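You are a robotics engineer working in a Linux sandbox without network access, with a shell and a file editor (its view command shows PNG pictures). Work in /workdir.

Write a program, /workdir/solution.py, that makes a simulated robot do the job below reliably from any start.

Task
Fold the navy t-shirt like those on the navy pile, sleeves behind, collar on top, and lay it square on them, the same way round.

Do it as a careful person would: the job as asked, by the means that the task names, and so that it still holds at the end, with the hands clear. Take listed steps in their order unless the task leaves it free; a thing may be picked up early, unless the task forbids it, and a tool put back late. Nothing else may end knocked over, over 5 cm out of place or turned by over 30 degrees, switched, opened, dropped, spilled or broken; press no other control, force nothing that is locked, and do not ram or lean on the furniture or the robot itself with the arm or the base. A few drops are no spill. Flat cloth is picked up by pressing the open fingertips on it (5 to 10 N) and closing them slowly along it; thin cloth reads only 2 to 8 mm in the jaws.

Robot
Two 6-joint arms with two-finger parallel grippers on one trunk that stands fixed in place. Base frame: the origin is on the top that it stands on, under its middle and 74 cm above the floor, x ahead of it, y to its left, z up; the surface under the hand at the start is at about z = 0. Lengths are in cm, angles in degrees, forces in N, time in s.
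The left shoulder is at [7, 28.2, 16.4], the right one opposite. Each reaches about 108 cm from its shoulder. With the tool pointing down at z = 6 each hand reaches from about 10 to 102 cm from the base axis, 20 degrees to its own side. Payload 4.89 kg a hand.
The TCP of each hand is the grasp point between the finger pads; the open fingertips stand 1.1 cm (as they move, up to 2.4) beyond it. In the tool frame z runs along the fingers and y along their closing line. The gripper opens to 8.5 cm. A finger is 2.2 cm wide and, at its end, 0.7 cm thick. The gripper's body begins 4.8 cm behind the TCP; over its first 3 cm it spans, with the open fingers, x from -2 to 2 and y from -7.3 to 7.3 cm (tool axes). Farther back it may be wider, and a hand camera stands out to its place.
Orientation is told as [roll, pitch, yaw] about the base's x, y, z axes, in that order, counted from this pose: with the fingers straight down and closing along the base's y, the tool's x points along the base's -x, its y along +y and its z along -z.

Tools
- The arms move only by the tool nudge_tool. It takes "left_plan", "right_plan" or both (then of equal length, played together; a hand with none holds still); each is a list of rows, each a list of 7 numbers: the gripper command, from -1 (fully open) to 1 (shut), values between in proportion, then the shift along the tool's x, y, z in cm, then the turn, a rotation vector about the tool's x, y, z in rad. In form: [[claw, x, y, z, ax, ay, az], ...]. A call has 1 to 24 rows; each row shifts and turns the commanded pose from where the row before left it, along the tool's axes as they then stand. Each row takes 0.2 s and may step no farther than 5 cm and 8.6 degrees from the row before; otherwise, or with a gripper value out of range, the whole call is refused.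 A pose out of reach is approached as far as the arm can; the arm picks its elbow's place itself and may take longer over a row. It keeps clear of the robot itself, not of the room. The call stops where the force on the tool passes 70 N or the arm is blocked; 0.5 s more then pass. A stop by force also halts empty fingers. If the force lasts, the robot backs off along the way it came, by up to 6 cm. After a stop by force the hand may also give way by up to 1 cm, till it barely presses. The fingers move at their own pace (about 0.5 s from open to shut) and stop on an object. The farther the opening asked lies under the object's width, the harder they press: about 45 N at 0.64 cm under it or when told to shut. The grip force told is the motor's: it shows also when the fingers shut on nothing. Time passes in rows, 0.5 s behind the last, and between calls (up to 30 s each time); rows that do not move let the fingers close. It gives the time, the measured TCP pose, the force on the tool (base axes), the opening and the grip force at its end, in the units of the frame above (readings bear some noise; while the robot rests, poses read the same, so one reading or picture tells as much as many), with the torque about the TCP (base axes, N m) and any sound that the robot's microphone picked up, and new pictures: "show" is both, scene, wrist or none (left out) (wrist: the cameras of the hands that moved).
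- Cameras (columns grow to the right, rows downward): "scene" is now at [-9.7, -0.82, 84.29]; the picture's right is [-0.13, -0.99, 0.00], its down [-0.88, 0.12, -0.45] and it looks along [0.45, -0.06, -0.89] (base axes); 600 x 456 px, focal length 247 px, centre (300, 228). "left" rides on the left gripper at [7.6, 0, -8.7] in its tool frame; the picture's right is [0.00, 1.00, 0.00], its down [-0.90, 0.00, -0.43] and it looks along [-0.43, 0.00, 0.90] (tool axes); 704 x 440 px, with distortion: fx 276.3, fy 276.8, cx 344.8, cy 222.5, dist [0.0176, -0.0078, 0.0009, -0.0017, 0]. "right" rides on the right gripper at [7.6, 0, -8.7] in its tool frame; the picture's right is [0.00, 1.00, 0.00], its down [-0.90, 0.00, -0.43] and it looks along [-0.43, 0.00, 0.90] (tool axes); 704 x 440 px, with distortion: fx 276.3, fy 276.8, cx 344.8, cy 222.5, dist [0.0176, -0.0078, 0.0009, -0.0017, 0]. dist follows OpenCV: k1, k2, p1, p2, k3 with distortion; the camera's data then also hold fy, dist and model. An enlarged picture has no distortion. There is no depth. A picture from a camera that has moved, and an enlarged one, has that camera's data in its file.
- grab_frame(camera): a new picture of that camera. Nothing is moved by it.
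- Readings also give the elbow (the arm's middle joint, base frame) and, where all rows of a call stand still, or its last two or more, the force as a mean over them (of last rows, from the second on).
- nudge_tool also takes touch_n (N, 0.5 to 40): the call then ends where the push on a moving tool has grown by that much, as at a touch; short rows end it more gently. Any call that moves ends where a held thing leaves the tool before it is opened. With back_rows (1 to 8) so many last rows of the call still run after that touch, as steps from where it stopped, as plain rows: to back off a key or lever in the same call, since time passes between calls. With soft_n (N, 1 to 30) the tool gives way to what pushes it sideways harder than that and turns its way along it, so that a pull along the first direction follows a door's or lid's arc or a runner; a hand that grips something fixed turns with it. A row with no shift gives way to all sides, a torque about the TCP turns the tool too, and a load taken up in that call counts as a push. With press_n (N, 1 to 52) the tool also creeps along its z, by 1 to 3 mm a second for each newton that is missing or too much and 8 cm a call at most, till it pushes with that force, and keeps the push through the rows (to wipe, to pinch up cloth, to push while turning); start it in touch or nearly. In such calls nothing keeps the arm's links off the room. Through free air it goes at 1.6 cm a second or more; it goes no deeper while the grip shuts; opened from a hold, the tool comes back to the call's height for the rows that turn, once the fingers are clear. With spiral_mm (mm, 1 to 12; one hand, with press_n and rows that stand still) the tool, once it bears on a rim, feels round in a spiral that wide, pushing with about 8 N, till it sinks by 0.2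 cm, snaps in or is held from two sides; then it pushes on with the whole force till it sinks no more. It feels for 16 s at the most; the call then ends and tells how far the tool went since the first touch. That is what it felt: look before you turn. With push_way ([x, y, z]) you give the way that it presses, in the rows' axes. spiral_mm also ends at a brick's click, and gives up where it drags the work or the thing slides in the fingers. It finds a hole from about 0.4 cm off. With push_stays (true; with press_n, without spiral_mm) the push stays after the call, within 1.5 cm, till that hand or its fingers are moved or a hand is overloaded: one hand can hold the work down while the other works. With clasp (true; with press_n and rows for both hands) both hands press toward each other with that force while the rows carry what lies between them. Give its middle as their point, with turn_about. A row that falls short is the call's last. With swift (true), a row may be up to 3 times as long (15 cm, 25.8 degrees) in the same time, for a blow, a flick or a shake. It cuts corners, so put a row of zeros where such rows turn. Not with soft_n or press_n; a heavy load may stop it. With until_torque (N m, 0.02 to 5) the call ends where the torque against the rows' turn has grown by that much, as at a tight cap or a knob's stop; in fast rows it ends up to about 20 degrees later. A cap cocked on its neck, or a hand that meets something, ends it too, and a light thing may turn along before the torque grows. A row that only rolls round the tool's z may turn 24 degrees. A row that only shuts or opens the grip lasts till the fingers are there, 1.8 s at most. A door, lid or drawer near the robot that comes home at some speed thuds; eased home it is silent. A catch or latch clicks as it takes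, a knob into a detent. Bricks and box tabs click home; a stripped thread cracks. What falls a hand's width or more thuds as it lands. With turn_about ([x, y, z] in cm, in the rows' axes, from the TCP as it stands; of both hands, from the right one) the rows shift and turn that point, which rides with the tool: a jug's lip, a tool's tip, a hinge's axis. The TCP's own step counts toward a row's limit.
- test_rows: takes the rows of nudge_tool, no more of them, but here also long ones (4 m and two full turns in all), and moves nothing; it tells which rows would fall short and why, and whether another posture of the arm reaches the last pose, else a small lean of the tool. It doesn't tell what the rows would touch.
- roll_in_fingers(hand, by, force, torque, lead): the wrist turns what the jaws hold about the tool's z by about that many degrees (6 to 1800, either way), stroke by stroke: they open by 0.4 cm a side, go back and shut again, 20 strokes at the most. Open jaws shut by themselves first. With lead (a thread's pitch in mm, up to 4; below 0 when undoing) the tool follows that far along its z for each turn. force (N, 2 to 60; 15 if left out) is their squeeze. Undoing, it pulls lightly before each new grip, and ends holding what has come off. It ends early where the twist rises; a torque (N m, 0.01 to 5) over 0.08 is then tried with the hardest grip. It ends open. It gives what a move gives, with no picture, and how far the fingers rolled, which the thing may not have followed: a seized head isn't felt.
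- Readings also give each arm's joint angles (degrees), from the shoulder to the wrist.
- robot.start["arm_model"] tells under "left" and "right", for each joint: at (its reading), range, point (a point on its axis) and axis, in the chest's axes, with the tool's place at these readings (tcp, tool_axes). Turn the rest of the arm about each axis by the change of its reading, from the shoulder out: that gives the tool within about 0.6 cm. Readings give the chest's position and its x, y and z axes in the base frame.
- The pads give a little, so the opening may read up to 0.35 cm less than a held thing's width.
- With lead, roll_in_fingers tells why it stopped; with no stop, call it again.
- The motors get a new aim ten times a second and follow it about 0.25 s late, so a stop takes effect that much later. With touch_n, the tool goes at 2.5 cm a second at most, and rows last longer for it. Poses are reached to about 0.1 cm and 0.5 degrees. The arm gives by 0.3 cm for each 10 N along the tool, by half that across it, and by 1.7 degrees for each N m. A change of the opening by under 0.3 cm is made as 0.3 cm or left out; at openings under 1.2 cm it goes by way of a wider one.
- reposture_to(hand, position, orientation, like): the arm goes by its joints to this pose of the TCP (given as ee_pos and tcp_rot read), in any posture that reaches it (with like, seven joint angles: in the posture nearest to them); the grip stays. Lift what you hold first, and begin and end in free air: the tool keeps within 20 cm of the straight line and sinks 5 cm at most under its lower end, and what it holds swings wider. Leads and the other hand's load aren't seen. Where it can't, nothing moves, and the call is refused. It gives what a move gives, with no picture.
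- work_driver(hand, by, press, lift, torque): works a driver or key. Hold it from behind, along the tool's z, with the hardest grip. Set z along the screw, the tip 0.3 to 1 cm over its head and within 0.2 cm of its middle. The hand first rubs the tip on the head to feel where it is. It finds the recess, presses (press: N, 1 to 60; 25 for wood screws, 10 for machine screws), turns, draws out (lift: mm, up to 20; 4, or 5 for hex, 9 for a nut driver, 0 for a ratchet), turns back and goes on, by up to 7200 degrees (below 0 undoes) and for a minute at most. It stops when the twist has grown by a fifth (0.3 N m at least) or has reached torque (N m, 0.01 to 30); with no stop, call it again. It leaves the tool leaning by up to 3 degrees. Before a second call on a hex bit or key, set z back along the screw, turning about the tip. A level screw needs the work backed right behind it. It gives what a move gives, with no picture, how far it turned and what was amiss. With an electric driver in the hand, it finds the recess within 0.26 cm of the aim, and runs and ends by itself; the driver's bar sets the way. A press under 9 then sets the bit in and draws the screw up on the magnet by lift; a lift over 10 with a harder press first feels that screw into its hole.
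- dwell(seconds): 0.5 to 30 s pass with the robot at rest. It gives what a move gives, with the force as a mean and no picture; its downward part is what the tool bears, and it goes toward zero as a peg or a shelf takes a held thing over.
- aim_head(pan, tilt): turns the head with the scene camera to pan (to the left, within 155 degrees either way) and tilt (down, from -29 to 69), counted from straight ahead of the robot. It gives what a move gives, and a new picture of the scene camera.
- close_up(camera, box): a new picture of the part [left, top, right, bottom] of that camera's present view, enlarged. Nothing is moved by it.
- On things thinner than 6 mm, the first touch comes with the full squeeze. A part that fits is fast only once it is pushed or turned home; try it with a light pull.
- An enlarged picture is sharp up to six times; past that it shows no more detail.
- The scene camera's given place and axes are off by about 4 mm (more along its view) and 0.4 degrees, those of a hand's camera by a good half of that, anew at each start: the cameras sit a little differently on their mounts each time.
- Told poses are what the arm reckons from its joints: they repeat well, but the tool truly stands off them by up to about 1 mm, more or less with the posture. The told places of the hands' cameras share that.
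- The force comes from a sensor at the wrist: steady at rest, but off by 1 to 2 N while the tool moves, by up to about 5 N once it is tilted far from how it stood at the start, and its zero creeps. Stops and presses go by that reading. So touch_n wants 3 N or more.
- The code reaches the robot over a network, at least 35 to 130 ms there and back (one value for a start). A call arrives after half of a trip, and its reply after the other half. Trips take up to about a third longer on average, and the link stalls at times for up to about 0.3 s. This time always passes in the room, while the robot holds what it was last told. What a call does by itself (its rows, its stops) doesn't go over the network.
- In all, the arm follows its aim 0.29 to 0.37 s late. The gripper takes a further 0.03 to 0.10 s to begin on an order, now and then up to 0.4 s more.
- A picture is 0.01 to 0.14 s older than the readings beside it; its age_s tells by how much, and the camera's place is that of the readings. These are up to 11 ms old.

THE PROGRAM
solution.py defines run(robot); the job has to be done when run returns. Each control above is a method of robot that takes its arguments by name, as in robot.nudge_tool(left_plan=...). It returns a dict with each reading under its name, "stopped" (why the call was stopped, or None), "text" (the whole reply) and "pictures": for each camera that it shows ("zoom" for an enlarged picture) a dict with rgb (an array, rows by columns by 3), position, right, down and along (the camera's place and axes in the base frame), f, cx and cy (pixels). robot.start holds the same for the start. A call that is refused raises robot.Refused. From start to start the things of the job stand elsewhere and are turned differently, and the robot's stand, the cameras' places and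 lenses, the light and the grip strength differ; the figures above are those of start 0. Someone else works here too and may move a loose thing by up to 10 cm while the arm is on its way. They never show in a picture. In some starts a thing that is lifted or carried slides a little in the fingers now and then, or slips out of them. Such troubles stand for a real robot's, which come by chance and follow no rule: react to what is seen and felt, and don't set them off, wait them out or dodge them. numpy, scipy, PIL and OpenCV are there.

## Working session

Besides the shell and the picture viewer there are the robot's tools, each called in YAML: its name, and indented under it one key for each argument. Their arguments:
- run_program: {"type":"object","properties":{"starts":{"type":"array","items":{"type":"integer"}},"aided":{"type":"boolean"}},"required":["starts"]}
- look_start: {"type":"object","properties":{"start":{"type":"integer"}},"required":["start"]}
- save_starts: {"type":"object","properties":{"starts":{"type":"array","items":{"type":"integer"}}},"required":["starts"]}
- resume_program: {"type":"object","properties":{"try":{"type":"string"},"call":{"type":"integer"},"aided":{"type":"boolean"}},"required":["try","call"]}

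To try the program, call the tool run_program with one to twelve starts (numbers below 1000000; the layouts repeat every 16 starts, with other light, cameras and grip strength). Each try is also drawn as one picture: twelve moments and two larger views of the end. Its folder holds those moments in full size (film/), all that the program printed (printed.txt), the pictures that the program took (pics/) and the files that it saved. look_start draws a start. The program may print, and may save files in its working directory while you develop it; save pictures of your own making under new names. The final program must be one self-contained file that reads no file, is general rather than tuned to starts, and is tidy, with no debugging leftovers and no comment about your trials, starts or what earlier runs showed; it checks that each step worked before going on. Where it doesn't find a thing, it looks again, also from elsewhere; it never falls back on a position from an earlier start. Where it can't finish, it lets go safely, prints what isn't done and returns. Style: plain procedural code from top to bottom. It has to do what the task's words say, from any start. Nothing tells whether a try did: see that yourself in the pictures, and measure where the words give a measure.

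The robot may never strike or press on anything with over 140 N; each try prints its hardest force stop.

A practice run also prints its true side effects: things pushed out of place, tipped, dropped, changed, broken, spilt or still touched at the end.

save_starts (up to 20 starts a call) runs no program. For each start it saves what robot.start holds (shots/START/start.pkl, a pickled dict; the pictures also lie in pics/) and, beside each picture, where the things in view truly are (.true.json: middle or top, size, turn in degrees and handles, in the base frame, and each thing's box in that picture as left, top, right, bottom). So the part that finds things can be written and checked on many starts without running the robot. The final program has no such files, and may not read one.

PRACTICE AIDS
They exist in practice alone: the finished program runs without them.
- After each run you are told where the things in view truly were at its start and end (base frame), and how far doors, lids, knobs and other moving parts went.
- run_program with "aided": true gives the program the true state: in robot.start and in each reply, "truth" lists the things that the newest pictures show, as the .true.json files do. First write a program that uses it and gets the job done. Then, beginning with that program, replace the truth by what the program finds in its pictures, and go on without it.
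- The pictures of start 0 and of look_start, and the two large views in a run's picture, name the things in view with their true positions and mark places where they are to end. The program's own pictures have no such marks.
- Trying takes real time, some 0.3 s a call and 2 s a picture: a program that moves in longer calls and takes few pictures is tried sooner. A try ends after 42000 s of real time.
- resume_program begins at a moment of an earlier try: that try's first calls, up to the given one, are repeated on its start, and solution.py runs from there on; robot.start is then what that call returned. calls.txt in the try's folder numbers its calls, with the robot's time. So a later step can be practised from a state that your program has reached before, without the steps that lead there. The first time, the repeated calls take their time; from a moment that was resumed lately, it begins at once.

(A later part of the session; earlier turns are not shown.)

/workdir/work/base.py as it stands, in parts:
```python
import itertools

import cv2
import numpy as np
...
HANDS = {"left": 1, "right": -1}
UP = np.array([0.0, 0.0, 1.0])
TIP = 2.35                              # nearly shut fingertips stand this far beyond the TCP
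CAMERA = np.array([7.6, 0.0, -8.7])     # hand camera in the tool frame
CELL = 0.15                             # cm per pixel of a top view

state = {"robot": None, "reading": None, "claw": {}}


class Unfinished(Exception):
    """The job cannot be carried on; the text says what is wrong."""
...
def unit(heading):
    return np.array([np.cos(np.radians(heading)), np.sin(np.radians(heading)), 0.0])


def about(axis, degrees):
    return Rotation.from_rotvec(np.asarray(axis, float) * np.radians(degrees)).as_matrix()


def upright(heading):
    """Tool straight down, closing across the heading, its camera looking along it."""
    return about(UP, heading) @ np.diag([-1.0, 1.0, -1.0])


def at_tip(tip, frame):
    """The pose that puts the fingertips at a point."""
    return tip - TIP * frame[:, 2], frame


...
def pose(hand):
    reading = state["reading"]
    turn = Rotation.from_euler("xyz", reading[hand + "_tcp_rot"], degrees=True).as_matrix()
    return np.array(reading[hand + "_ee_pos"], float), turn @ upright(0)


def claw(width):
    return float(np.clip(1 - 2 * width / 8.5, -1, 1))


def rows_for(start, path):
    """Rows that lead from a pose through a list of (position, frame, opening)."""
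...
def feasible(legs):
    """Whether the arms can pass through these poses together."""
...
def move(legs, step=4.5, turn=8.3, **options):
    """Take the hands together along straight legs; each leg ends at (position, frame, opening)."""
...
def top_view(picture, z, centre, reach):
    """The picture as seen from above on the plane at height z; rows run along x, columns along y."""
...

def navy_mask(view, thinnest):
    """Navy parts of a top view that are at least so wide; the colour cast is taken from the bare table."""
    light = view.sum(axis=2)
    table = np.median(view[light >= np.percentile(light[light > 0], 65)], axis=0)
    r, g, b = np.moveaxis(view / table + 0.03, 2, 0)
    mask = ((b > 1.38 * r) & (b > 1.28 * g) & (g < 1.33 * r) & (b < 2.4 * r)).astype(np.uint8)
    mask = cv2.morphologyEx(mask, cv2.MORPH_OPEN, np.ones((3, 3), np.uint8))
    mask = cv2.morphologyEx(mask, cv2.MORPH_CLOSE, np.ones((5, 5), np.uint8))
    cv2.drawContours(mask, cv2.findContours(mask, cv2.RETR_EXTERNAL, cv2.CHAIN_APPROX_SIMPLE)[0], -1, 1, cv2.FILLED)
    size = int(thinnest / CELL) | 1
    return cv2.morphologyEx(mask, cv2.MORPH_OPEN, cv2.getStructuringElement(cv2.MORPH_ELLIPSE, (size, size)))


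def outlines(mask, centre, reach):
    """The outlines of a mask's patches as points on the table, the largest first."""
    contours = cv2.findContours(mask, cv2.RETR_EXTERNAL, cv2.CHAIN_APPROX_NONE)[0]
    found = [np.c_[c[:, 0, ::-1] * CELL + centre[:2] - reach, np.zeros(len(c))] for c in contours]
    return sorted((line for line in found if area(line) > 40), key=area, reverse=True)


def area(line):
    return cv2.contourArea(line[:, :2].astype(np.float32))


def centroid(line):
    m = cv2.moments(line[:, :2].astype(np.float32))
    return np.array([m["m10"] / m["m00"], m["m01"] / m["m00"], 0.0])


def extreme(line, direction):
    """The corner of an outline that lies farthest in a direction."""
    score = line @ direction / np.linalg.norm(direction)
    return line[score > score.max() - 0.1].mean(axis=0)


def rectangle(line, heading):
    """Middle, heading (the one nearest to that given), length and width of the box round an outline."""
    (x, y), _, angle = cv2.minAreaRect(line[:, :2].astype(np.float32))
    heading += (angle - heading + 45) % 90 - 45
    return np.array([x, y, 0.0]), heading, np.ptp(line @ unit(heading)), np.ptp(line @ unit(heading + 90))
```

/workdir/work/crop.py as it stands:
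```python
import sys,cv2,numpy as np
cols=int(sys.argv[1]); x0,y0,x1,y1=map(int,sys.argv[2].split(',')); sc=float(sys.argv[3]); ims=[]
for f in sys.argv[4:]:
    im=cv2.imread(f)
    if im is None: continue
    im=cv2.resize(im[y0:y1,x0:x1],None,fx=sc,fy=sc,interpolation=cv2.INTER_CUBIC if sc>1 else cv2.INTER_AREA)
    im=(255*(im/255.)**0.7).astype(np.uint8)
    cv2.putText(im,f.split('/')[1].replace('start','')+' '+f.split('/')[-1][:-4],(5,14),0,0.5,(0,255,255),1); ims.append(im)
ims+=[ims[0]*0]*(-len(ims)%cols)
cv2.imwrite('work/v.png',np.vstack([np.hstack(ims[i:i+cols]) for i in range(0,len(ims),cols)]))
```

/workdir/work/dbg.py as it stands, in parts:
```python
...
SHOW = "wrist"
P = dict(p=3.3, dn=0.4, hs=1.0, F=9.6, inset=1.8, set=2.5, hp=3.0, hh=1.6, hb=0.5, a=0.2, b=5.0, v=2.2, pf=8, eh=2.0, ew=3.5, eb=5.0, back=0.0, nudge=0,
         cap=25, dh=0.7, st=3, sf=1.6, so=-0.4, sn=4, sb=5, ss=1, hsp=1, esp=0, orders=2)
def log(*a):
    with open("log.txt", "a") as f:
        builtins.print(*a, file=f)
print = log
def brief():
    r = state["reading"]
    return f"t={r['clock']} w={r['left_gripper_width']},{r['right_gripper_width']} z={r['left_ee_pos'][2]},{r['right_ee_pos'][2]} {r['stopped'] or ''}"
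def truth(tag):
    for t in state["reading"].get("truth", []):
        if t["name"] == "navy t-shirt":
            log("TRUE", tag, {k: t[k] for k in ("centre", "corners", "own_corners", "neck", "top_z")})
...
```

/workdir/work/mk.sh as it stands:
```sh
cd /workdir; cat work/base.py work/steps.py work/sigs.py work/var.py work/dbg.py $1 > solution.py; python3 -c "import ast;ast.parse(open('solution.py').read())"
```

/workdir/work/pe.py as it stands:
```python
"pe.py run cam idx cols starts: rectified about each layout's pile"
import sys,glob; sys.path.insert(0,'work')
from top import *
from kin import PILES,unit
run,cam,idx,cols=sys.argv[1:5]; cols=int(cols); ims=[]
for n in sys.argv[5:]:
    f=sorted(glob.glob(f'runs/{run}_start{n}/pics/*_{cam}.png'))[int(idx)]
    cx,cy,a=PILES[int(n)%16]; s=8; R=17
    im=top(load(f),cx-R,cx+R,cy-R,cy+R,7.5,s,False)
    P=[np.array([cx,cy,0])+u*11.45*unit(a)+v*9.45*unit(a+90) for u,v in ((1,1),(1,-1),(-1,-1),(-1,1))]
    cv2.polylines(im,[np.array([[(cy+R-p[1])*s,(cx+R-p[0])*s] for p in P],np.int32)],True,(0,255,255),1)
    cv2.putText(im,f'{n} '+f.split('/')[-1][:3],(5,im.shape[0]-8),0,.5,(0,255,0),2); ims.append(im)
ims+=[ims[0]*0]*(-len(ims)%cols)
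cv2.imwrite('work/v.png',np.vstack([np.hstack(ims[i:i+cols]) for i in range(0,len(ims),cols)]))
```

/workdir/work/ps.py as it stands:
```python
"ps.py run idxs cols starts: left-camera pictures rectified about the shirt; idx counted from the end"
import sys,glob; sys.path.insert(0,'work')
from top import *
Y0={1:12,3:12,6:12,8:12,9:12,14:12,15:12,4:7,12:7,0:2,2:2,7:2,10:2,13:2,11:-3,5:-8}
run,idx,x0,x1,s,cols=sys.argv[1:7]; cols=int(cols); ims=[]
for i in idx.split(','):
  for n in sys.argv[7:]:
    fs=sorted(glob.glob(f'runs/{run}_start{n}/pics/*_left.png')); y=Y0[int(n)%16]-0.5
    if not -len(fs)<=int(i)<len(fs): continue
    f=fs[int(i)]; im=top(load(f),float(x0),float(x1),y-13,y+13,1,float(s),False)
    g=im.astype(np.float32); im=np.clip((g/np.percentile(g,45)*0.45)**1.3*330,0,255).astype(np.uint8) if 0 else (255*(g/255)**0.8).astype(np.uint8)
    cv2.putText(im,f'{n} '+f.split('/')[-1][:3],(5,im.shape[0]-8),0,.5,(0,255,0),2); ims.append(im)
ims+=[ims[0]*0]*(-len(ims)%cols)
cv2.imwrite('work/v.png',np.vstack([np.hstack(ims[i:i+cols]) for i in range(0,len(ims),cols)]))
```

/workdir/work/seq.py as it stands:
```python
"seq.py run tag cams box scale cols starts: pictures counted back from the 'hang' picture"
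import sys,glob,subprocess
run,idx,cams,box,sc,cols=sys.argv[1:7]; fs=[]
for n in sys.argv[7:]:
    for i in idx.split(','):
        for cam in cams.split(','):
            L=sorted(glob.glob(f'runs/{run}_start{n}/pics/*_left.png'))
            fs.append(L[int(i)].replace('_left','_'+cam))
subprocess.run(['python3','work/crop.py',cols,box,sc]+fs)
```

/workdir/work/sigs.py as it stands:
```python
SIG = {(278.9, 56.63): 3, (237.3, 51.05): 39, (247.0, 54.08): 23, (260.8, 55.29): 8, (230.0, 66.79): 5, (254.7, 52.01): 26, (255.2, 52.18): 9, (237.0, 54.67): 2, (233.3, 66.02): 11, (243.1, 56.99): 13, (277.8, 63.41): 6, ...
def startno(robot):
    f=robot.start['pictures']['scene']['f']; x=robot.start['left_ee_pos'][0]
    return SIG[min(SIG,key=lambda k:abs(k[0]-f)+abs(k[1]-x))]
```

```bash
cd /workdir && tail -n 8 runs/013_start3/log.txt | cut -c1-200; grep -h "no:" runs/013_start{1,6,14}/log.txt | cut -c1-120 | sort | uniq -c | sort -rn | head -5; S="0 1 2 4 5 6 8 9 11 12 14"; for n in $S; do echo $n $(grep -h "TRUE" runs/013_start$n/log.txt | sed "s/.*TRUE \([a-z]*\) .*'top_z': \(.*\)}/\1 \2/") $(grep "^hem" runs/013_start$n/log.txt | sed 's/.*] //') $(grep "^packet" runs/013_start$n/log.txt | tail -1| sed 's/.*] //') $(grep "^pinch" runs/013_start$n/log.txt | tail -1 | cut -d' ' -f3,4)  $(grep "^hang" runs/013_start$n/log.txt | cut -d' ' -f3) $(grep "^end pose" runs/013_start$n/log.txt); done; python3 work/pe.py 013 right -1 6 $S
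```

```text
   no: left hand would fall short: row 2 (row 2: the arm would meet the other arm; short by 5.6 cm and 0.0 degrees; another posture of the arm reaches the last pose) | right han
   no: left hand would fall short: row 3 (row 3: the arm would meet the robot's body; short by 3.4 cm and 0.0 degrees; another posture of the arm reaches the last pose)
   no: left hand would fall short: row 2, 3, 8, 9, 10, 11, 12 (row 2: the arm would meet the other arm; short by 1.0 cm and 0.0 degrees; another posture of the arm reaches the l
   no: right hand would fall short: row 2 (row 2: joint 3 at its end (1 is at the shoulder); short by 0.5 cm and 0.0 degrees; another posture of the arm reaches the last pose)
   no: left hand would fall short: row 2 (row 2: the arm would meet the other arm; short by 1.3 cm and 0.0 degrees; another posture of the arm reaches the last pose) | right han
   no: right hand would fall short: row 2, 3 (row 2: joint 3 at its end (1 is at the shoulder); short by 3.5 cm and 0.0 degrees; another posture of the arm reaches the last pose
   no: left hand would fall short: row 2 (row 2: the arm would meet the other arm; short by 1.3 cm and 0.0 degrees; another posture of the arm reaches the last pose) | right han
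Not done: the shirt's edge is out of the arms' reach
      2    no: left hand would fall short: row 3 (row 3: the arm would meet the robot's body; short by 0.4 cm and 0.0 degrees; a
      1    no: right hand would fall short: row 1, 2 (row 1: the arm would meet the other arm; short by 30.3 cm and 9.0 degrees;
      1    no: right hand would fall short: row 1, 2 (row 1: the arm would meet the other arm; short by 26.3 cm and 9.0 degrees;
      1    no: left hand would fall short: row 2, 3, 4, 5, 6, 7, 8, 9, 10 (row 2: the arm would meet the robot's body; short by 
      1    no: left hand would fall short: row 2, 3, 4, 5, 6, 7, 8, 9 (row 2: the arm would meet the robot's body; short by 8.2 
0 strip 2.0 packet 3.3 spun 3.5 laid 10.7 end 10.6 0.0 18.3 1.4 18.8 44.4 0.9 22.7 19.5 w=0.53,0.44 z=2.82,2.96 w=0.48,0.39 end pose 0
1 strip 2.4 packet 3.7 spun 4.1 laid 11.4 end 11.4 0.0 18.1 0.2 17.5 44.7 0.0 22.6 19.2 w=0.44,0.41 z=2.97,2.88 w=0.41,0.41 end pose 0
2 strip 2.0 packet 3.7 spun 3.8 laid 10.2 end 10.7 0.0 18.6 0.0 17.7 44.7 3.0 23.1 19.6 w=0.36,0.65 z=2.74,2.74 w=0.36,0.6 end pose 0
4 strip 2.5 packet 4.0 spun 3.7 laid 10.5 end 10.4 0.0 18.5 1.2 17.8 44.7 0.0 24.1 19.5 w=0.68,0.59 z=2.82,2.77 w=0.59,0.57 end pose 0
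5 strip 3.2 packet 4.7 spun 4.3 laid 10.5 end 10.5 -0.5 18.2 0.3 14.6 44.1 1.7 23.2 19.2 w=0.39,0.67 z=3.09,2.66 w=0.39,0.67 end pose 15
6 strip 3.2 packet 4.6 spun 4.1 laid 10.2 end 10.4 0.0 17.8 4.0 16.0 44.4 1.9 23.0 18.5 w=0.64,0.75 z=2.84,2.74 w=0.6,0.72 end pose 0
8 strip 2.3 packet 4.0 spun 4.1 laid 12.6 end 12.3 -0.8 17.8 -1.3 16.9 44.6 1.1 22.5 18.8 w=0.4,0.68 z=2.85,2.75 w=0.4,0.6 end pose 0
9 strip 3.0 packet 3.8 spun 3.7 laid 10.2 end 10.3 0.0 18.3 3.3 16.9 44.4 -1.0 22.9 19.3 w=0.76,0.72 z=2.9,2.92 w=0.72,0.68 end pose 0
11 strip 2.0 packet 3.3 spun 3.3 laid 11.9 end 10.9 -0.5 18.3 2.8 18.6 45.0 -0.7 23.2 19.9 w=0.52,0.4 z=2.93,2.9 w=0.48,0.4 end pose 0
12 strip 2.9 packet 4.0 spun 4.2 laid 10.8 end 10.7 -3.2 18.3 -3.2 15.4 44.7 0.0 24.0 18.4 w=0.67,0.29 z=2.66,2.92 w=0.64,0.24 end pose 0
14 strip 2.0 packet 4.3 spun 4.3 laid 10.2 end 9.5 0.0 18.0 1.7 17.9 44.2 -0.8 23.4 19.2 w=0.71,0.81 z=2.77,2.74 w=0.59,0.78 end pose 0
```

View /workdir/work/v.png

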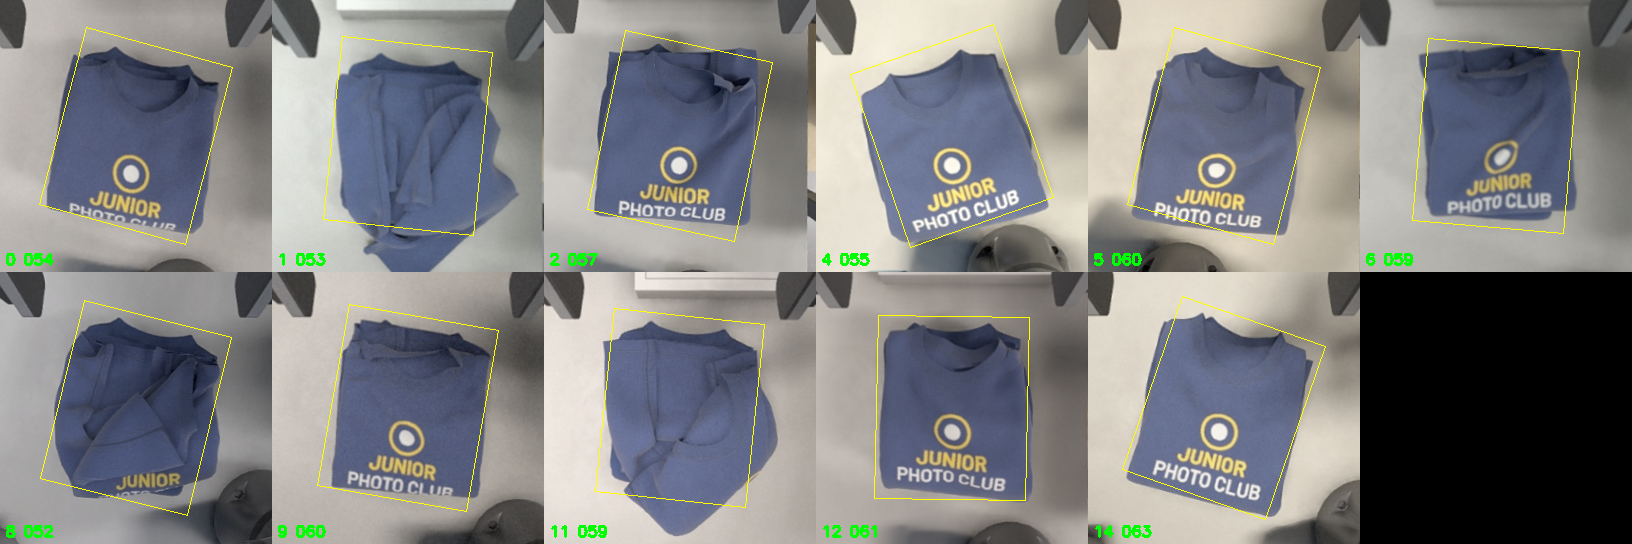

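```bash
cd /workdir && S="0 1 2 4 5 6 8 9 11 12 14"; python3 work/ps.py 013 -11 12 38 5.4 11 $S; cp work/v.png work/v1.png; python3 work/ps.py 013 -7 34 53 9.9 6 $S; python3 - <<'E'
import cv2,numpy as np
a=cv2.imread('/workdir/work/v1.png');b=cv2.imread('/workdir/work/v.png');W=max(a.shape[1],b.shape[1]);cv2.imwrite('/workdir/work/v.png',np.vstack([np.pad(x,((0,0),(0,W-x.shape[1]),(0,0))) for x in (a,b)]))
E
cp work/v.png work/v2.png; python3 work/seq.py 013 -6,-4 left,right 200,150,500,400 0.62 8 0 1 8 11 14 4 12 2
```

```text
(no output)
```

View /workdir/work/v2.png

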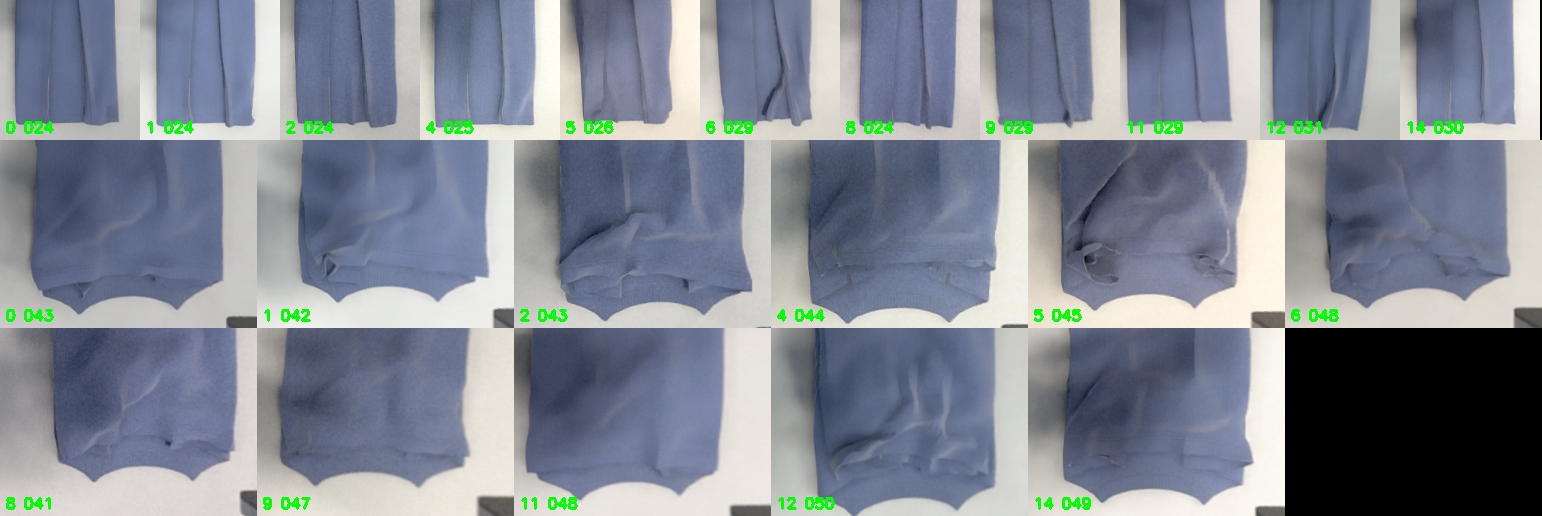

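View /workdir/work/v.png

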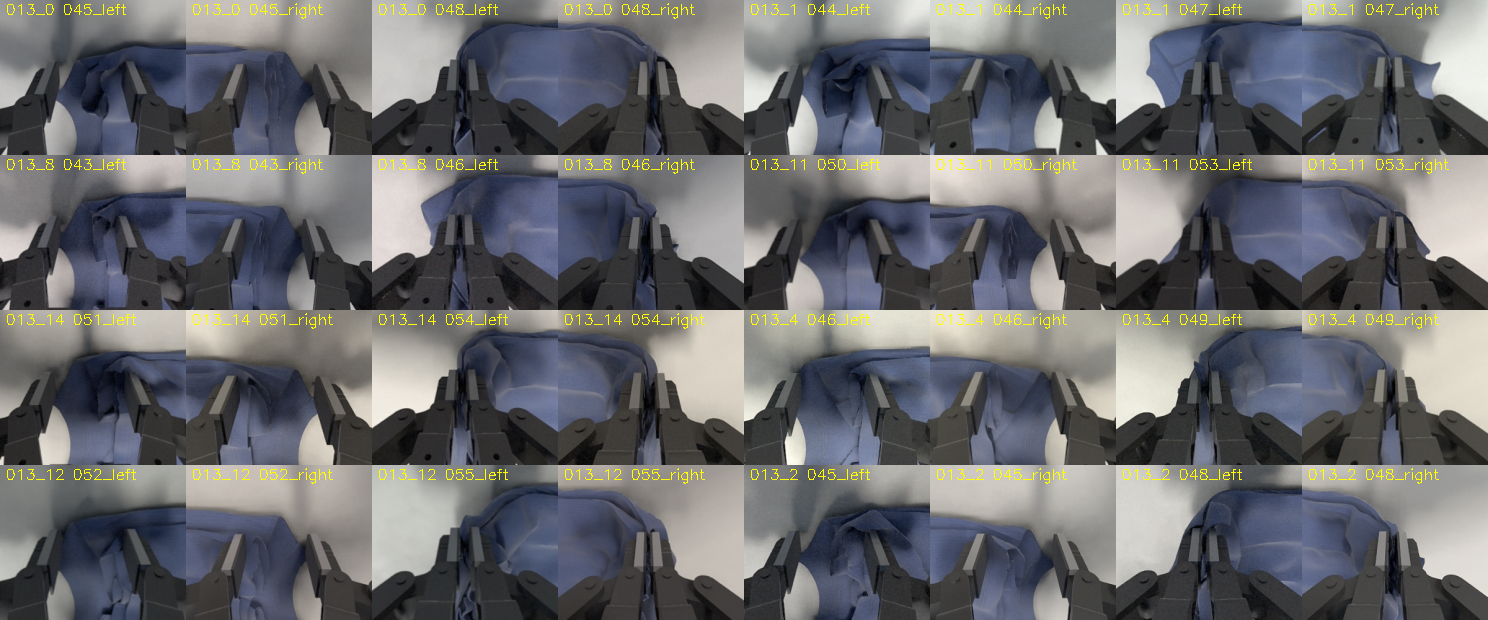

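```bash
cd /workdir && cp work/steps.py work/steps_013.py && grep -h "^pile" runs/013_start*/log.txt | awk '{print $(NF-5),$(NF-4),$(NF-3),$(NF-2),$(NF-1),$NF}' | tr '\n' ';' | cut -c1-900; cat > work/steps.py <<'E'
def view_pose(target, distance, heading=0, pitch=0):
    """The pose from which a hand's camera sees a spot clear of its open fingers."""
    frame = about(unit(90), pitch) @ upright(heading)
    ray = frame @ about(unit(90), -16) @ UP
    return target - distance * ray - frame @ CAMERA, frame, 8.5


def outline_near(picture, z, spot, thinnest=0.3, reach=42):
    """The outline of the navy patch at a spot, or None."""
    found = outlines(navy_mask(top_view(picture, z, spot, reach), thinnest), spot, reach)
    found = [line for line in found if np.linalg.norm((centroid(line) - spot)[:2]) < 18]
    return min(found, key=lambda line: np.linalg.norm((centroid(line) - spot)[:2]) / area(line), default=None)


def mirror_axis(line):
    """The heading from hem to collar of a spread shirt."""
    middle = centroid(line)
    points = (line - middle)[::4]

    def misfit(heading):
        across = unit(heading + 90)
        return cKDTree(points).query(points - 2 * np.outer(points @ across, across))[0].mean()

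    heading = min(np.arange(-90, 90, 3.0), key=misfit)
    heading = min(np.arange(heading - 3, heading + 3, 0.25), key=misfit)
    cuff = extreme(points, unit(heading + 90))
    return heading if cuff @ unit(heading) > 0 else heading - np.copysign(180, heading)


def folded_shape(line):
    """Middle, heading of the collar, length and width of a folded shirt; the collar's end is the hollow one."""
    middle, heading, length, width = rectangle(line, 0)
    if width > length:
        heading, length, width = heading + 90, width, length
    along, across = (line - middle) @ unit(heading), (line - middle) @ unit(heading + 90)
    ends = [np.mean(way * along[(way * along > 0) & (abs(across) < 0.42 * width)]) for way in (1, -1)]
    if ends[0] > ends[1]:
        heading -= np.copysign(180, heading)
    log("shape", middle.round(1), round(heading, 1), round(length, 1), round(width, 1), np.round(ends, 2), round(area(line) / length / width, 3))
    return {"middle": middle, "heading": heading, "length": length, "width": width}


def height_of_print(pictures, spot):
    """The height at which two pictures of a printed shirt agree best."""
    def misfit(z):
        a, b = (top_view(picture, z, spot, 7).sum(axis=2).ravel() for picture in pictures)
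        return -np.corrcoef(a, b)[0, 1]

    z = min(np.arange(0, 16, 0.5), key=misfit)
    return min(np.arange(z - 0.5, z + 0.5, 0.1), key=misfit)


def side_corners(line, heading, side):
    """The hem's corner and the cuff's upper corner on one side of the shirt."""
    along, outward = unit(heading), side * unit(heading + 90)
    return extreme(line, outward - along), extreme(line, outward + 0.3 * along)


def spans(line, heading):
    """The shirt's width at the hem and at the cuffs."""
    left, right = side_corners(line, heading, 1), side_corners(line, heading, -1)
    return (np.array(left) - np.array(right)) @ unit(heading + 90)


def gap_to(pile, point):
    """How far a point on the table lies from the pile."""
    offset = point - pile["middle"]
    return np.hypot(max(abs(offset @ unit(pile["heading"])) - pile["length"] / 2, 0),
                    max(abs(offset @ unit(pile["heading"] + 90)) - pile["width"] / 2, 0))


def around(hand, spot, reach=24):
    """The table round a spot in a hand's latest picture: its points, which are navy and which are bare."""
    view = top_view(state["reading"]["pictures"][hand], 0.5, spot, reach)
    light = view.sum(axis=2)
    navy = navy_pixels(view) > 0
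    steps = np.arange(-reach, reach, CELL)
    points = np.dstack(np.meshgrid(spot[0] + steps, spot[1] + steps, [0.0], indexing="ij"))
    return points, navy, ~navy & (light > 0.6 * np.percentile(light[light > 0], 85))


def still_there(grips, line):
    """Whether the cloth under the hands lies as its outline says."""
    for hand, grip in grips.items():
        points, navy, bare = around(hand, grip["pin"])
        near = np.linalg.norm((points - grip["pin"])[..., :2], axis=2) < 6
        depth = np.array([cv2.pointPolygonTest(line[:, :2].astype(np.float32), (x, y), True) for x, y, _ in points[near]])
        wrong = np.sum(navy[near] & (depth < -1.3) | bare[near] & (depth > 1.3)) * CELL ** 2
        log("wrong", hand, round(wrong, 1))
        if wrong > 4:
            return False
    return True


def shoulders_left(grips):
    """Whether any cloth has stayed behind the raised hands."""
    for hand, grip in grips.items():
        points, navy, _ = around(hand, grip["pin"])
        offset = points - pose(hand)[0]
        beside = abs(offset @ np.cross(grip["inward"], UP)) < 7
        behind = -offset @ grip["inward"]
        log("behind", hand, [round(np.sum(navy & beside & (behind > k) & (behind < 12)) * CELL ** 2, 1) for k in (2, 3, 4, 5, 6, 7)])
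        if np.sum(navy & beside & (behind > P["bk"]) & (behind < 12)) * CELL ** 2 > 2:
            return True
    return False


# ----------------------------------------------------------------- looking

def navy_in_scene(z):
    """The outlines of the navy things on the table in front of the robot, from the scene camera."""
    centre, reach = np.array([40.0, 0.0, 0.0]), 66
    pictures = state["reading"]["pictures"]
    picture = pictures["scene"] if "scene" in pictures else state["robot"].grab_frame(camera="scene")["pictures"]["scene"]
    mask = navy_mask(top_view(picture, z, centre, reach), 2)
    mask[:int((reach - 32) / CELL)] = mask[int((reach + 34) / CELL):] = 0
    return [line for line in outlines(mask, centre, reach) if area(line) > 200]


def find_roughly():
    """Rough places of the spread shirt and of the navy pile."""
    for pan in (0, -20, 20, None):
        found = navy_in_scene(1.0)
        if len(found) >= 2 and area(found[0]) > 1.3 * area(found[1]):
            return centroid(found[0]), centroid(found[1])
        if pan is None:
            raise Unfinished("the navy t-shirt and its pile were not both found")
        move({hand: [(np.array([45.0, 50.0 * side, 35.0]), upright(0), 8.5)] for hand, side in HANDS.items()})
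        state["reading"] = state["robot"].aim_head(pan=pan, tilt=60)


def pile_view(top):
    return view_pose(top, 34, 0, 18)


def see_pile(spot, z):
    """The pile's outline from the right hand's camera, and the picture; it looks again from farther off if need be."""
    for rise in (0, 6, 12):
        move({"right": [pile_view(spot + (z + rise) * UP)]}, show="wrist")
        picture = state["reading"]["pictures"]["right"]
        line = outline_near(picture, z, spot, 1.3)
        if line is not None:
            spot, offset = centroid(line), np.linalg.norm(centroid(line) - spot)
            if offset < 5 and 250 < area(line) < 700:
                return line, picture
    raise Unfinished("the navy pile was not found")


def measure_pile(spot):
    """The place, heading, size and height of the pile."""
    move({"right": [pile_view(spot + 5 * UP + 12 * unit(90))]}, show="wrist")
    aside = state["reading"]["pictures"]["right"]
    line = outline_near(aside, 5, spot, 1.3)
    line, above = see_pile(spot if line is None else centroid(line), 5)
    z = height_of_print((aside, above), centroid(line))
    log("height", round(z, 2))
    return dict(folded_shape(outline_near(above, z - 1, centroid(line), 1.3)), height=z)


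def look(spot, distance, turn, z):
    """The shirt's outline from the left hand's camera; it looks again if the shirt is not well in view."""
    for farther in (0, 3, 6):
        aside = (np.array([50.0, spot[1] - 30, 26.0]), upright(-turn), 8.5)
        move({"left": [view_pose(spot, distance + farther, turn)], "right": [aside]}, show="wrist")
        line = outline_near(state["reading"]["pictures"]["left"], z, spot)
        if line is not None:
            spot, offset = centroid(line), np.linalg.norm(centroid(line) - spot)
            if offset < 0.17 * distance:
                return line
    raise Unfinished("the navy t-shirt was lost from sight")


# ------------------------------------------------------------ cloth skills

def holds(hand):
    return state["reading"][hand + "_gripper_width"] > 0.13


def lift(hands, width):
    """Raise the hands straight up off the cloth, open by so much."""
    goals = {hand: [(pose(hand)[0] + 7 * UP, pose(hand)[1], width)] for hand in hands}
    return move(goals) or move(goals)


def let_go():
    """Open both hands where they are and raise them."""
    move({hand: [(pose(hand)[0] + rise * UP, pose(hand)[1], 4.5) for rise in (0.2, 0.4, 0.6)] for hand in HANDS})
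    lift(HANDS, 4.5)


def tip_pose(tip, frame, width):
    """The pose that puts the lowest corner of the fingertips level with a point."""
    return tip + 1.1 * abs(frame[2, 0]) * UP - TIP * frame[:, 2], frame, width


def straddle(grip, width, rise=0):
    """The pose with the inner fingertip on the grip's pin and the outer one lower by the cloth's step."""
    tilt = min(np.degrees(np.arctan2(grip["step"], np.sqrt(max((width + 0.7) ** 2 - grip["step"] ** 2, 0)))), P["cap"])
    turn = about(np.cross(grip["inward"], UP), tilt)
    return tip_pose(grip["pin"] - turn @ grip["inward"] * width / 2 + rise * UP, turn @ grip["frame"], width)


def pinch(grips, width, force):
    """Press the open fingertips on the cloth and close them, the inner finger keeping its place."""
    if not move({hand: [straddle(grip, width)] for hand, grip in grips.items()}):
        return False
    plans = {}
    for hand, grip in grips.items():
        parts = (1, 1, 0.8, 0.6, 0.45, 0.3, 0.15, 0.05, 0.05) if grip["step"] else (1, 1, 0.75, 0.5, 0.25, 0, 0)
        path = [straddle(grip, width * part) for part in parts]
        plans[hand + "_plan"] = rows_for(path[0], [(p, r, w if w > 1.2 else 0) for p, r, w in path])
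    state["reading"] = state["robot"].nudge_tool(**plans, press_n=force)
    log("pinch", brief())
    return all(holds(hand) for hand in grips)


def unpinch(grips, width):
    """Open the fingers where they pinched, so that the cloth lies as before."""
    move({hand: [straddle(grip, width * part, 0.1) for part in (0.35, 0.7, 1)] for hand, grip in grips.items()})
    lift(grips, width)


def release_poses(grip):
    """Poses that let a pinched edge fall forward at the grip's end and set the fingertips astride it."""
    frame, onward = grip["frame"], grip["inward"]
    tilted = about(np.cross(onward, UP), P["st"]) @ frame
    stops = [(0.05, 0, frame, 0), (0.3, 0.1, frame, 1.8), (P["sf"], 0.5, frame, 1.8), (P["sf"] + 0.3, 2.5, frame, 1.8),
             (grip["so"], 2.2, tilted, 1.4), (grip["so"], -0.2, tilted, 1.4)]
    return [tip_pose(grip["end"] + run * onward + rise * UP, turned, width) for run, rise, turned, width in stops]


def smooth_out(grips):
    """Let go of an edge and unroll it: one fingertip holds the cloth down while the other strokes forward."""
    if move({hand: release_poses(grip) for hand, grip in grips.items()}):
        plans = {}
        for hand, grip in grips.items():
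            shift = (pose(hand)[1].T @ grip["inward"] * 0.55).tolist()
            plans[hand + "_plan"] = ([[claw(1.4)] + [0] * 6] * 2 + [[claw(w)] + shift + [0] * 3 for w in (2.5, 3.6, 4.7, 5.8)]
                                     + [[claw(5.8)] + [0] * 6])
        state["reading"] = state["robot"].nudge_tool(**plans, press_n=P["sn"])
        log("spread", brief())
    lift(grips, 5.8)


def arc(grip, rows):
    """Poses that carry a pinched edge over from the grip's pin to its end."""
    pin, end = grip["pin"], grip["end"]
    half = np.linalg.norm((end - pin)[:2]) / 2
    path = []
    for part in np.arange(rows + 1) / rows:
        across = 0.15 * (1 - np.cos(np.pi * part)) + 0.7 * part
        tip = pin + (end - pin) * [across, across, part] + 0.7 * half * np.sin(np.pi * part) * (1 - 0.25 * part) * UP
        path.append(tip_pose(tip, grip["frame"], 0))
    return path


def progress(paths):
    """The index of the pose that the hands have come to on their paths."""
    return int(np.argmin(sum(np.array([np.linalg.norm(p - pose(hand)[0]) for p, _, _ in path]) for hand, path in paths.items())))


def fold_over(choices, line, width, rows):
    """Pinch an edge and lay it over, by the first choice of grips that is in reach."""
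    for grips in choices:
        hover = {hand: [(grip["via"], grip["frame"], width), straddle(grip, width, 4)] for hand, grip in grips.items()}
        over = {hand: arc(grip, rows) for hand, grip in grips.items()}
        if feasible({hand: hover[hand] + over[hand][::2] + [tip_pose(grip["end"] + 2.5 * grip["inward"], grip["frame"], 5.8)]
                     for hand, grip in grips.items()}):
            break
    else:
        raise Unfinished("the shirt's edge is out of the arms' reach")
    if not (move(hover, show="wrist") and still_there(grips, line)):
        lift(grips, width)
        return
    grips = {hand: grip for hand, grip in grips.items() if grip["needed"]}
    over = {hand: over[hand] for hand in grips}
    if not pinch(grips, width, 6):
        unpinch(grips, width)
        return
    if not move({hand: path[1:] for hand, path in over.items()}, step=5):
        # The cloth has slipped from a hand: early on it falls back, later it falls forward, and the hands go with it.
        at = progress(over)
        move({hand: path[at::-1] if at < rows / 2 else path[at:] for hand, path in over.items()}, step=5)
        if at < rows / 2:
            unpinch(grips, width)
            return
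    log("over", brief())
    smooth_out(grips)


def slide(spots, heading, shift):
    """Press open fingertips on two spots of the shirt and slide it along the table."""
    move({hand: [(spot + rise * UP, upright(heading[hand]), 6) for rise in (12, 2.4)] for hand, spot in spots.items()})
    count = int(np.ceil(np.linalg.norm(shift) / 1.2))
    plans = {hand + "_plan": [[claw(6)] + [0] * 6] * 3 + [[claw(6)] + (pose(hand)[1].T @ shift / count).tolist() + [0] * 3] * count
             for hand in spots}
    state["reading"] = state["robot"].nudge_tool(**plans, press_n=6)
    log("slide", brief())
    lift(spots, 6)


def roll(hand, degrees, wait=0, **options):
    """Turn an open hand about the upright, to the left."""
    count = int(np.ceil(abs(degrees) / (16 if wait else 23)))
    plan = [[-1] + [0] * 6] * wait + [[-1, 0, 0, 0, 0, 0, -np.radians(degrees) / count]] * count
    state["reading"] = state["robot"].nudge_tool(**{hand + "_plan": plan}, **options)


# ------------------------------------------------------------------- steps

def bring_in_reach(spot):
    """Slide the spread shirt away from the trunk if its hem is too near; gives its outline and heading."""
    for _ in range(TRIES):
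        line = look(spot, 50, 0, 0.2)
        spot, heading = centroid(line), mirror_axis(line)
        log("shirt", spot.round(1), heading, round(area(line)))
        if abs(heading) > 45:
            raise Unfinished("the t-shirt does not lie with its hem toward the robot")
        if line[:, 0].min() > 13.5:
            return line, heading
        chest = spot + (np.max((line - spot) @ unit(heading)) - 7.5) * unit(heading)
        slide({hand: chest + 12 * side * unit(heading + 90) for hand, side in HANDS.items()},
              dict.fromkeys(HANDS, heading), (15 - line[:, 0].min()) * unit(0))
    raise Unfinished("the t-shirt could not be brought into reach")


def side_grips(line, heading, side, flaps):
    """Ways to take the hem's corner and the cuff and to lay them over by their flaps, the most upright first."""
    along, inward = unit(heading), -side * unit(heading + 90)
    hem, cuff = side_corners(line, heading, side)
    log("side", side, hem.round(1), cuff.round(1), np.round(flaps, 1))
    near, far = list(HANDS)[::side]
    for pitch, far_pitch in ((0, 0), (12, 0), (22, 0), (30, 0), (33, 0), (36, 0), (33, 12), (38, 20)):
        for hands in ((near, far), (far, near))[:1 if side > 0 else 2]:
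            grips = {}
            for hand, corner, flap, lean, height, via in zip(
                    hands, (hem + (1.0 if pitch else 1.3) * along, cuff - (1.0 if far_pitch else 0.3) * along), flaps,
                    (pitch, far_pitch), (P["hs"], 1.0 if side > 0 else 1.3),
                    (hem + 14 * along - 2 * inward, cuff + 4 * along + (31 if hands[0] == near else 0) * inward)):
                pin = corner + P["p"] * inward
                grips[hand] = {"pin": pin + 0.3 * UP, "end": pin + max(2 * (flap - P["p"]), 3) * inward + height * UP,
                               "inward": inward, "frame": about(unit(heading + 90), lean) @ upright(heading),
                               "via": via + 17 * UP, "step": 0, "needed": flap > SLACK, "so": P["so"]}
            log("try", pitch, far_pitch, hands[0])
            yield grips


def fold_side(line, heading, side, goal, pile):
    """Fold one side in with its sleeve till the shirt has the spans of the goal; gives its outline."""
    along, across = unit(heading), unit(heading + 90)
    for attempt in range(TRIES + 2):
        flaps = spans(line, heading) - goal
        log("flaps", np.round(flaps, 1))
        if max(flaps) < SLACK:
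            return line
        if attempt > TRIES:
            raise Unfinished("a side of the t-shirt could not be folded in")
        gap = min(gap_to(pile, corner) for corner in side_corners(line, heading, side))
        log("gap", round(gap, 1))
        if gap < 4.2:
            corner = extreme(line, -side * across - along) + 4 * side * across
            slide({"left": corner + 9 * along, "right": corner + 36 * along},
                  {"left": heading - 90, "right": heading + 90}, (gap - 5.7) * side * across)
        else:
            fold_over(side_grips(line, heading, side, flaps), line, P["p"] + 1, 11)
        spot = rectangle(line, heading)[0]
        line = look(spot, 50, 0, 0.2) if side > 0 or gap < 4.2 else look(spot, 42, -90, 0.4)


def hem_grips(line, heading):
    """Ways to take the hem's corners and to lay them a little short of the shoulders, the most upright first."""
    middle, heading, length, width = rectangle(line[(line - centroid(line)) @ unit(heading) > 0], heading)
    along, across = unit(heading), unit(heading + 90)
    corners = {hand: extreme(line, side * across - along) for hand, side in HANDS.items()}
    span = np.linalg.norm(corners["left"] - corners["right"])
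    end = middle + (length / 2 - P["set"] - P["hp"]) * along + P["hh"] * UP
    log("hem", middle.round(1), round(heading, 1), round(width, 1), round(span, 1), round(np.ptp(line @ along), 1))
    for lean in (0, 8, 16):
        grips = {}
        for hand, side in HANDS.items():
            pin = corners[hand] - side * P["inset"] * across + P["hp"] * along
            frame = about(along, side * lean if side * middle[1] > 0 else 0) @ upright(heading - 90 * side)
            grips[hand] = {"pin": pin + 0.4 * UP, "end": end + side * (span / 2 - P["inset"]) * across, "inward": along, "frame": frame,
                           "via": pin + 10 * along + 4 * side * across + 15 * UP, "step": 0, "needed": True, "so": P["hso"]}
        yield grips


def fold_hem(line, heading, pile):
    """Fold the lower half of the strip up over the sleeves; gives the outline of the folded shirt."""
    for _ in range(TRIES):
        fold_over(hem_grips(line, heading), line, P["hp"] + 1, 15)
        line = look(centroid(line) + 11 * unit(heading), 32, -90, 0.5)
        _, _, length, width = rectangle(line, heading)
        if length < 1.6 * pile["length"]:
            break
        line = look(centroid(line), 42, -90, 0.4)
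    if abs(length - pile["length"]) > 4 or abs(width - pile["width"]) > 4:
        raise Unfinished("the t-shirt is not folded to the size of those on the pile")
    return line


def turn_round(line):
    """Turn the folded shirt on the table under the open fingertips till its collar faces the robot."""
    for attempt in range(TRIES + 1):
        shirt = folded_shape(line)
        angle = (180 - shirt["heading"] + 90) % 360 - 90
        angle = angle - 360 if angle > 90 else angle
        if abs(angle) < 10:
            return line
        if attempt == TRIES:
            raise Unfinished("the folded t-shirt could not be turned round")
        roll("left", 180 if angle < -60 else 1)
        frame = pose("left")[1]
        move({"left": [(shirt["middle"] + rise * UP, frame, 8.5) for rise in (7, 2.6)]})
        roll("left", angle + np.copysign(4, angle), 3, press_n=10)
        log("spin", brief())
        lift(["left"], 8.5)
        line = look(shirt["middle"], 30, -90, 0.5)


def laying_poses(shirt, pile, hand, lean):
    """Poses that bring the hanging shirt to the pile's near edge and lay it down toward the collar, and the grip there."""
    side, hang = HANDS[hand], shirt["length"] - P["b"]
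    onward, sideways = unit(pile["heading"]), unit(pile["heading"] + 90)
    start = (pile["middle"] - (shirt["length"] / 2 + P["back"]) * onward + side * (shirt["width"] / 2 - P["v"]) * sideways
             + pile["height"] * UP)
    stops = [(9, hang + 3.5, 21, 27), (0.3, hang + 2.5, 35, 27), (0.8, hang, 35, 27), (0.45 * hang, 0.62 * hang, 35, 27),
             (hang - 3, 5.5, 17, (27 + lean) / 2), (hang, P["eh"], 0, lean)]
    path = [tip_pose(start + run * onward + rise * UP,
                     about(sideways, pitch) @ about(onward, -roll) @ upright(pile["heading"] - 90 * side), 0)
            for run, rise, pitch, roll in stops]
    return path, {"end": start + hang * onward + P["eh"] * UP, "frame": path[-1][1], "inward": onward, "so": P["eso"]}


def plan_laying(shirt, pile, lead):
    """The most upright way to lay the shirt on the pile that is in reach after these leading poses."""
    for lean in (0, 15, 27, 36):
        plan = {hand: laying_poses(shirt, pile, hand, lean) for hand in HANDS}
        if feasible({hand: lead[hand] + path + [tip_pose(grip["end"] + 3 * grip["inward"], grip["frame"], 5.8)]
                     for hand, (path, grip) in plan.items()}):
            log("end pose", lean)
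            return plan
    raise Unfinished("the pile is out of the arms' reach")


def pick_up(line, pile):
    """Take the folded shirt by shoulders and hem together and let it hang; gives its shape as it lay."""
    for attempt in range(TRIES):
        shirt = folded_shape(line)
        inward, across = -unit(shirt["heading"]), -unit(shirt["heading"] + 90)
        opening, hang = P["b"] - P["a"] - 0.6 * attempt, shirt["length"] - P["b"]
        grips, hover, rise = {}, {}, {}
        for hand, side in HANDS.items():
            frame = upright(shirt["heading"] + 90 * side)
            pin = (shirt["middle"] + (P["b"] - shirt["length"] / 2) * inward + side * (shirt["width"] / 2 - P["v"]) * across
                   + (0.3 + P["dh"]) * UP)
            grips[hand] = {"pin": pin, "inward": inward, "frame": frame, "step": P["dh"]}
            hover[hand] = [(pin + 5 * side * across + 15 * UP, frame, opening), straddle(grips[hand], opening, 4)]
            rise[hand] = [straddle(grips[hand], 0)] + [tip_pose(pin + run * inward + up * UP, frame, 0) for run, up in
                                                       ((0.7, 3), (4.5, 8.5), (12, hang - 3), (12, hang + pile["height"] + 3))]
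        plan_laying(shirt, pile, {hand: hover[hand] + rise[hand] for hand in HANDS})
        if move(hover, show="wrist") and still_there(grips, line):
            if (pinch(grips, opening, P["pf"] + attempt) and move({hand: rise[hand][1:3] for hand in HANDS}, step=3, show="wrist")
                    and not shoulders_left(grips) and move({hand: rise[hand][3:] for hand in HANDS}, step=3, show=SHOW)):
                log("hang", brief())
                return shirt
            at = progress(rise)
            move({hand: rise[hand][at::-1] for hand in HANDS}, step=3)
            unpinch(grips, opening)
        lift(HANDS, opening)
        line = look(shirt["middle"], 30, -90, 0.5)
    raise Unfinished("the folded t-shirt could not be picked up with all its layers")


def pile_in_scene(pile):
    """Middle and heading of the pile as the scene camera sees it, or None."""
    for line in navy_in_scene(pile["height"] - 1):
        middle, heading, length, width = rectangle(line, pile["heading"])
        log("scene pile", middle.round(1), round(heading, 1), round(length, 1), round(width, 1))
        if np.linalg.norm(middle - pile["middle"]) < 14 and abs(length - pile["length"]) < 4 and abs(width - pile["width"]) < 4:
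            return middle, heading
    return None


def stack(line, pile):
    """Lay the folded shirt chest up on the pile; gives the pile as it then stood."""
    pile_line, _ = see_pile(pile["middle"], pile["height"] - 1)
    pile = dict(folded_shape(pile_line), height=pile["height"])
    before = pile_in_scene(pile)
    shirt = pick_up(line, pile)
    after = pile_in_scene(pile)
    if before and after and np.linalg.norm(after[0] - before[0]) > 1.5:
        pile.update(middle=pile["middle"] + after[0] - before[0], heading=pile["heading"] + after[1] - before[1])
    plan = plan_laying(shirt, pile, {hand: [] for hand in HANDS})
    for part, step in ((slice(0, 2), 3), (slice(2, None), 2.5)):
        legs = {hand: path[part] for hand, (path, _) in plan.items()}
        move(legs, step=step, turn=7) or move({hand: path[progress(legs):] for hand, path in legs.items()}, step=step, turn=7)
    log("laid", brief())
    ends = {hand: grip for hand, (_, grip) in plan.items()}
    if P["esp"]:
        smooth_out(ends)
    else:
        move({hand: [tip_pose(grip["end"] + run * grip["inward"] + up * UP, grip["frame"], w) for run, up, w in
                     ((0.05, 0, 0), (0.3, 0, 3.5), (0.9, 0, 3.5), (2.2, 0, 3.5), (3, 2, 3.5), (3, 6, 3.5))] for hand, grip in ends.items()})
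    return pile


def job():
    spot, pile_spot = find_roughly()
    move({"left": [view_pose(spot, 50)], "right": [pile_view(pile_spot + 5 * UP + 12 * unit(90))]})
    pile = measure_pile(pile_spot)
    line, heading = bring_in_reach(spot)
    half = pile["width"] / 2 + P["F"]
    line = fold_side(line, heading, 1, spans(line, heading) / 2 + half, pile)
    line = fold_side(line, heading, -1, 2 * half - P["F2"], pile)
    truth("strip")
    line = fold_hem(line, heading, pile)
    truth("packet")
    line = turn_round(line)
    truth("spun")
    pile = stack(line, pile)
    top = pile["middle"] + (pile["height"] + 2) * UP
    move({"left": [(top + [14, 34, 18], upright(-90), 8.5)], "right": [pile_view(top)]}, show="both")
    truth("end")


def run(robot):
    state["robot"], state["reading"] = robot, robot.start
    try:
        job()
    except Unfinished as problem:
        let_go()
        print("Not done:", problem)
E
python3 - <<'E'
import re
b=open('work/base.py').read()
b=b.replace('''def navy_mask(view, thinnest):
    """Navy parts of a top view that are at least so wide; the colour cast is taken from the bare table."""
''','''def navy_pixels(view):
    """The navy pixels of a top view; the colour cast is taken from the bare table."""
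''').replace('''    mask = cv2.morphologyEx(mask, cv2.MORPH_OPEN, np.ones((3, 3), np.uint8))
    mask = cv2.morphologyEx(mask, cv2.MORPH_CLOSE''','''    return cv2.morphologyEx(mask, cv2.MORPH_OPEN, np.ones((3, 3), np.uint8))


def navy_mask(view, thinnest):
    """The navy patches of a top view, filled in, as far as they are at least so wide."""
    mask = cv2.morphologyEx(navy_pixels(view), cv2.MORPH_CLOSE''')
b=re.sub(r'def at_tip.*?\n\n\n','',b,flags=re.S).replace('import itertools\n\n','')
b=b.replace('''CELL = 0.15                             # cm per pixel of a top view
''','''CELL = 0.15                             # cm per pixel of a top view
TRIES = 3                               # attempts at each step
SLACK = 2.0                             # a side that stands out by less than this counts as folded
''').replace('state = {"robot": None, "reading": None, "claw": {}}','state = {"robot": None, "reading": None}')
open('work/base.py','w').write(b)
d=open('work/dbg.py').read()
d=re.sub(r'^P = dict\(.*\n.*$','P = dict(p=3.3, hs=1.0, F=0.35, F2=0.45, inset=1.8, set=3.6, hp=3.0, hh=1.6, a=1.0, b=5.9, v=2.2, pf=10, eh=2.0, back=-1.3,\n         cap=25, dh=0.7, st=2, sf=1.5, so=0.3, hso=0.2, eso=0.3, sn=4, esp=1, bk=4.5)',d,flags=re.M)
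d=re.sub(r'def after\(pile\):.*?(?=_run = run)','',d,flags=re.S)
open('work/dbg.py','w').write(d)
E
cat > work/var.py <<'E'
VARIANTS = {
 0: dict(),
 1: dict(so=0.7, hso=0.6, eso=0.8),
 2: dict(st=0.5, esp=0),
 3: dict(st=3.5, set=4.2, a=1.5, b=6.4),
 4: dict(sf=1.2, set=3.2, a=0.6, b=5.5, pf=11),
 5: dict(hs=1.4, hh=2.0, esp=0, a=1.6),
 6: dict(p=2.8, hp=2.6, so=0.2, v=1.9),
 8: dict(so=0.5, sf=1.8, sn=5, dh=0.55),
 9: dict(so=0.0, st=1, set=1.5, a=-0.3, b=4.8, dh=0.4, pf=6),
 11: dict(sn=3, dh=0.85, cap=28, eso=0.0),
 12: dict(hs=0.7, hh=1.3, eh=1.6),
 14: dict(p=2.8, st=1, so=0.5, esp=0, set=4.2, b=6.2),
}
E
sh work/mk.sh; python3 -m pyflakes solution.py 2>/dev/null | head
```

```text
5.6 -13.6 21.6 17.9 [10.08 10.56];5.6 -13.6 21.6 17.9 [10.06 10.58];5.0 -5.5 21.4 17.8 [10.04 10.49];5.0 -5.5 21.4 17.8 [10.02 10.47];5.3 -6.2 21.5 17.9 [10.03 10.51];5.3 -5.7 21.5 17.9 [10. 10.54];5.6 0.0 21.4 17.9 [10.01 10.61];5.6 0.0 21.6 17.9 [10.04 10.61];6.4 -18.2 21.4 17.8 [10.01 10.46];6.4 -17.6 21.4 17.8 [10.01 10.47];5.7 -11.0 21.5 17.9 [10.08 10.52];5.7 -11.8 21.5 17.9 [10.07 10.48];5.7 13.8 21.7 17.8 [10. 10.59];19.6 21.3 17.8 [ 9.96 10.43];19.6 21.3 17.8 [ 9.98 10.42];5.6 -13.6 21.5 17.9 [10.06 10.52];5.6 -13.6 21.5 17.9 [10.05 10.54];5.4 -3.9 21.6 17.8 [10.07 10.56];5.4 -4.5 21.5 17.9 [10.11 10.53];-14.0 21.5 17.9 [ 9.92 10.52];5.2 -13.6 21.6 18.0 [10.07 10.56];-11.3 21.1 17.8 [ 9.89 10.32];-9.5 21.3 17.7 [ 9.92 10.45];
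```

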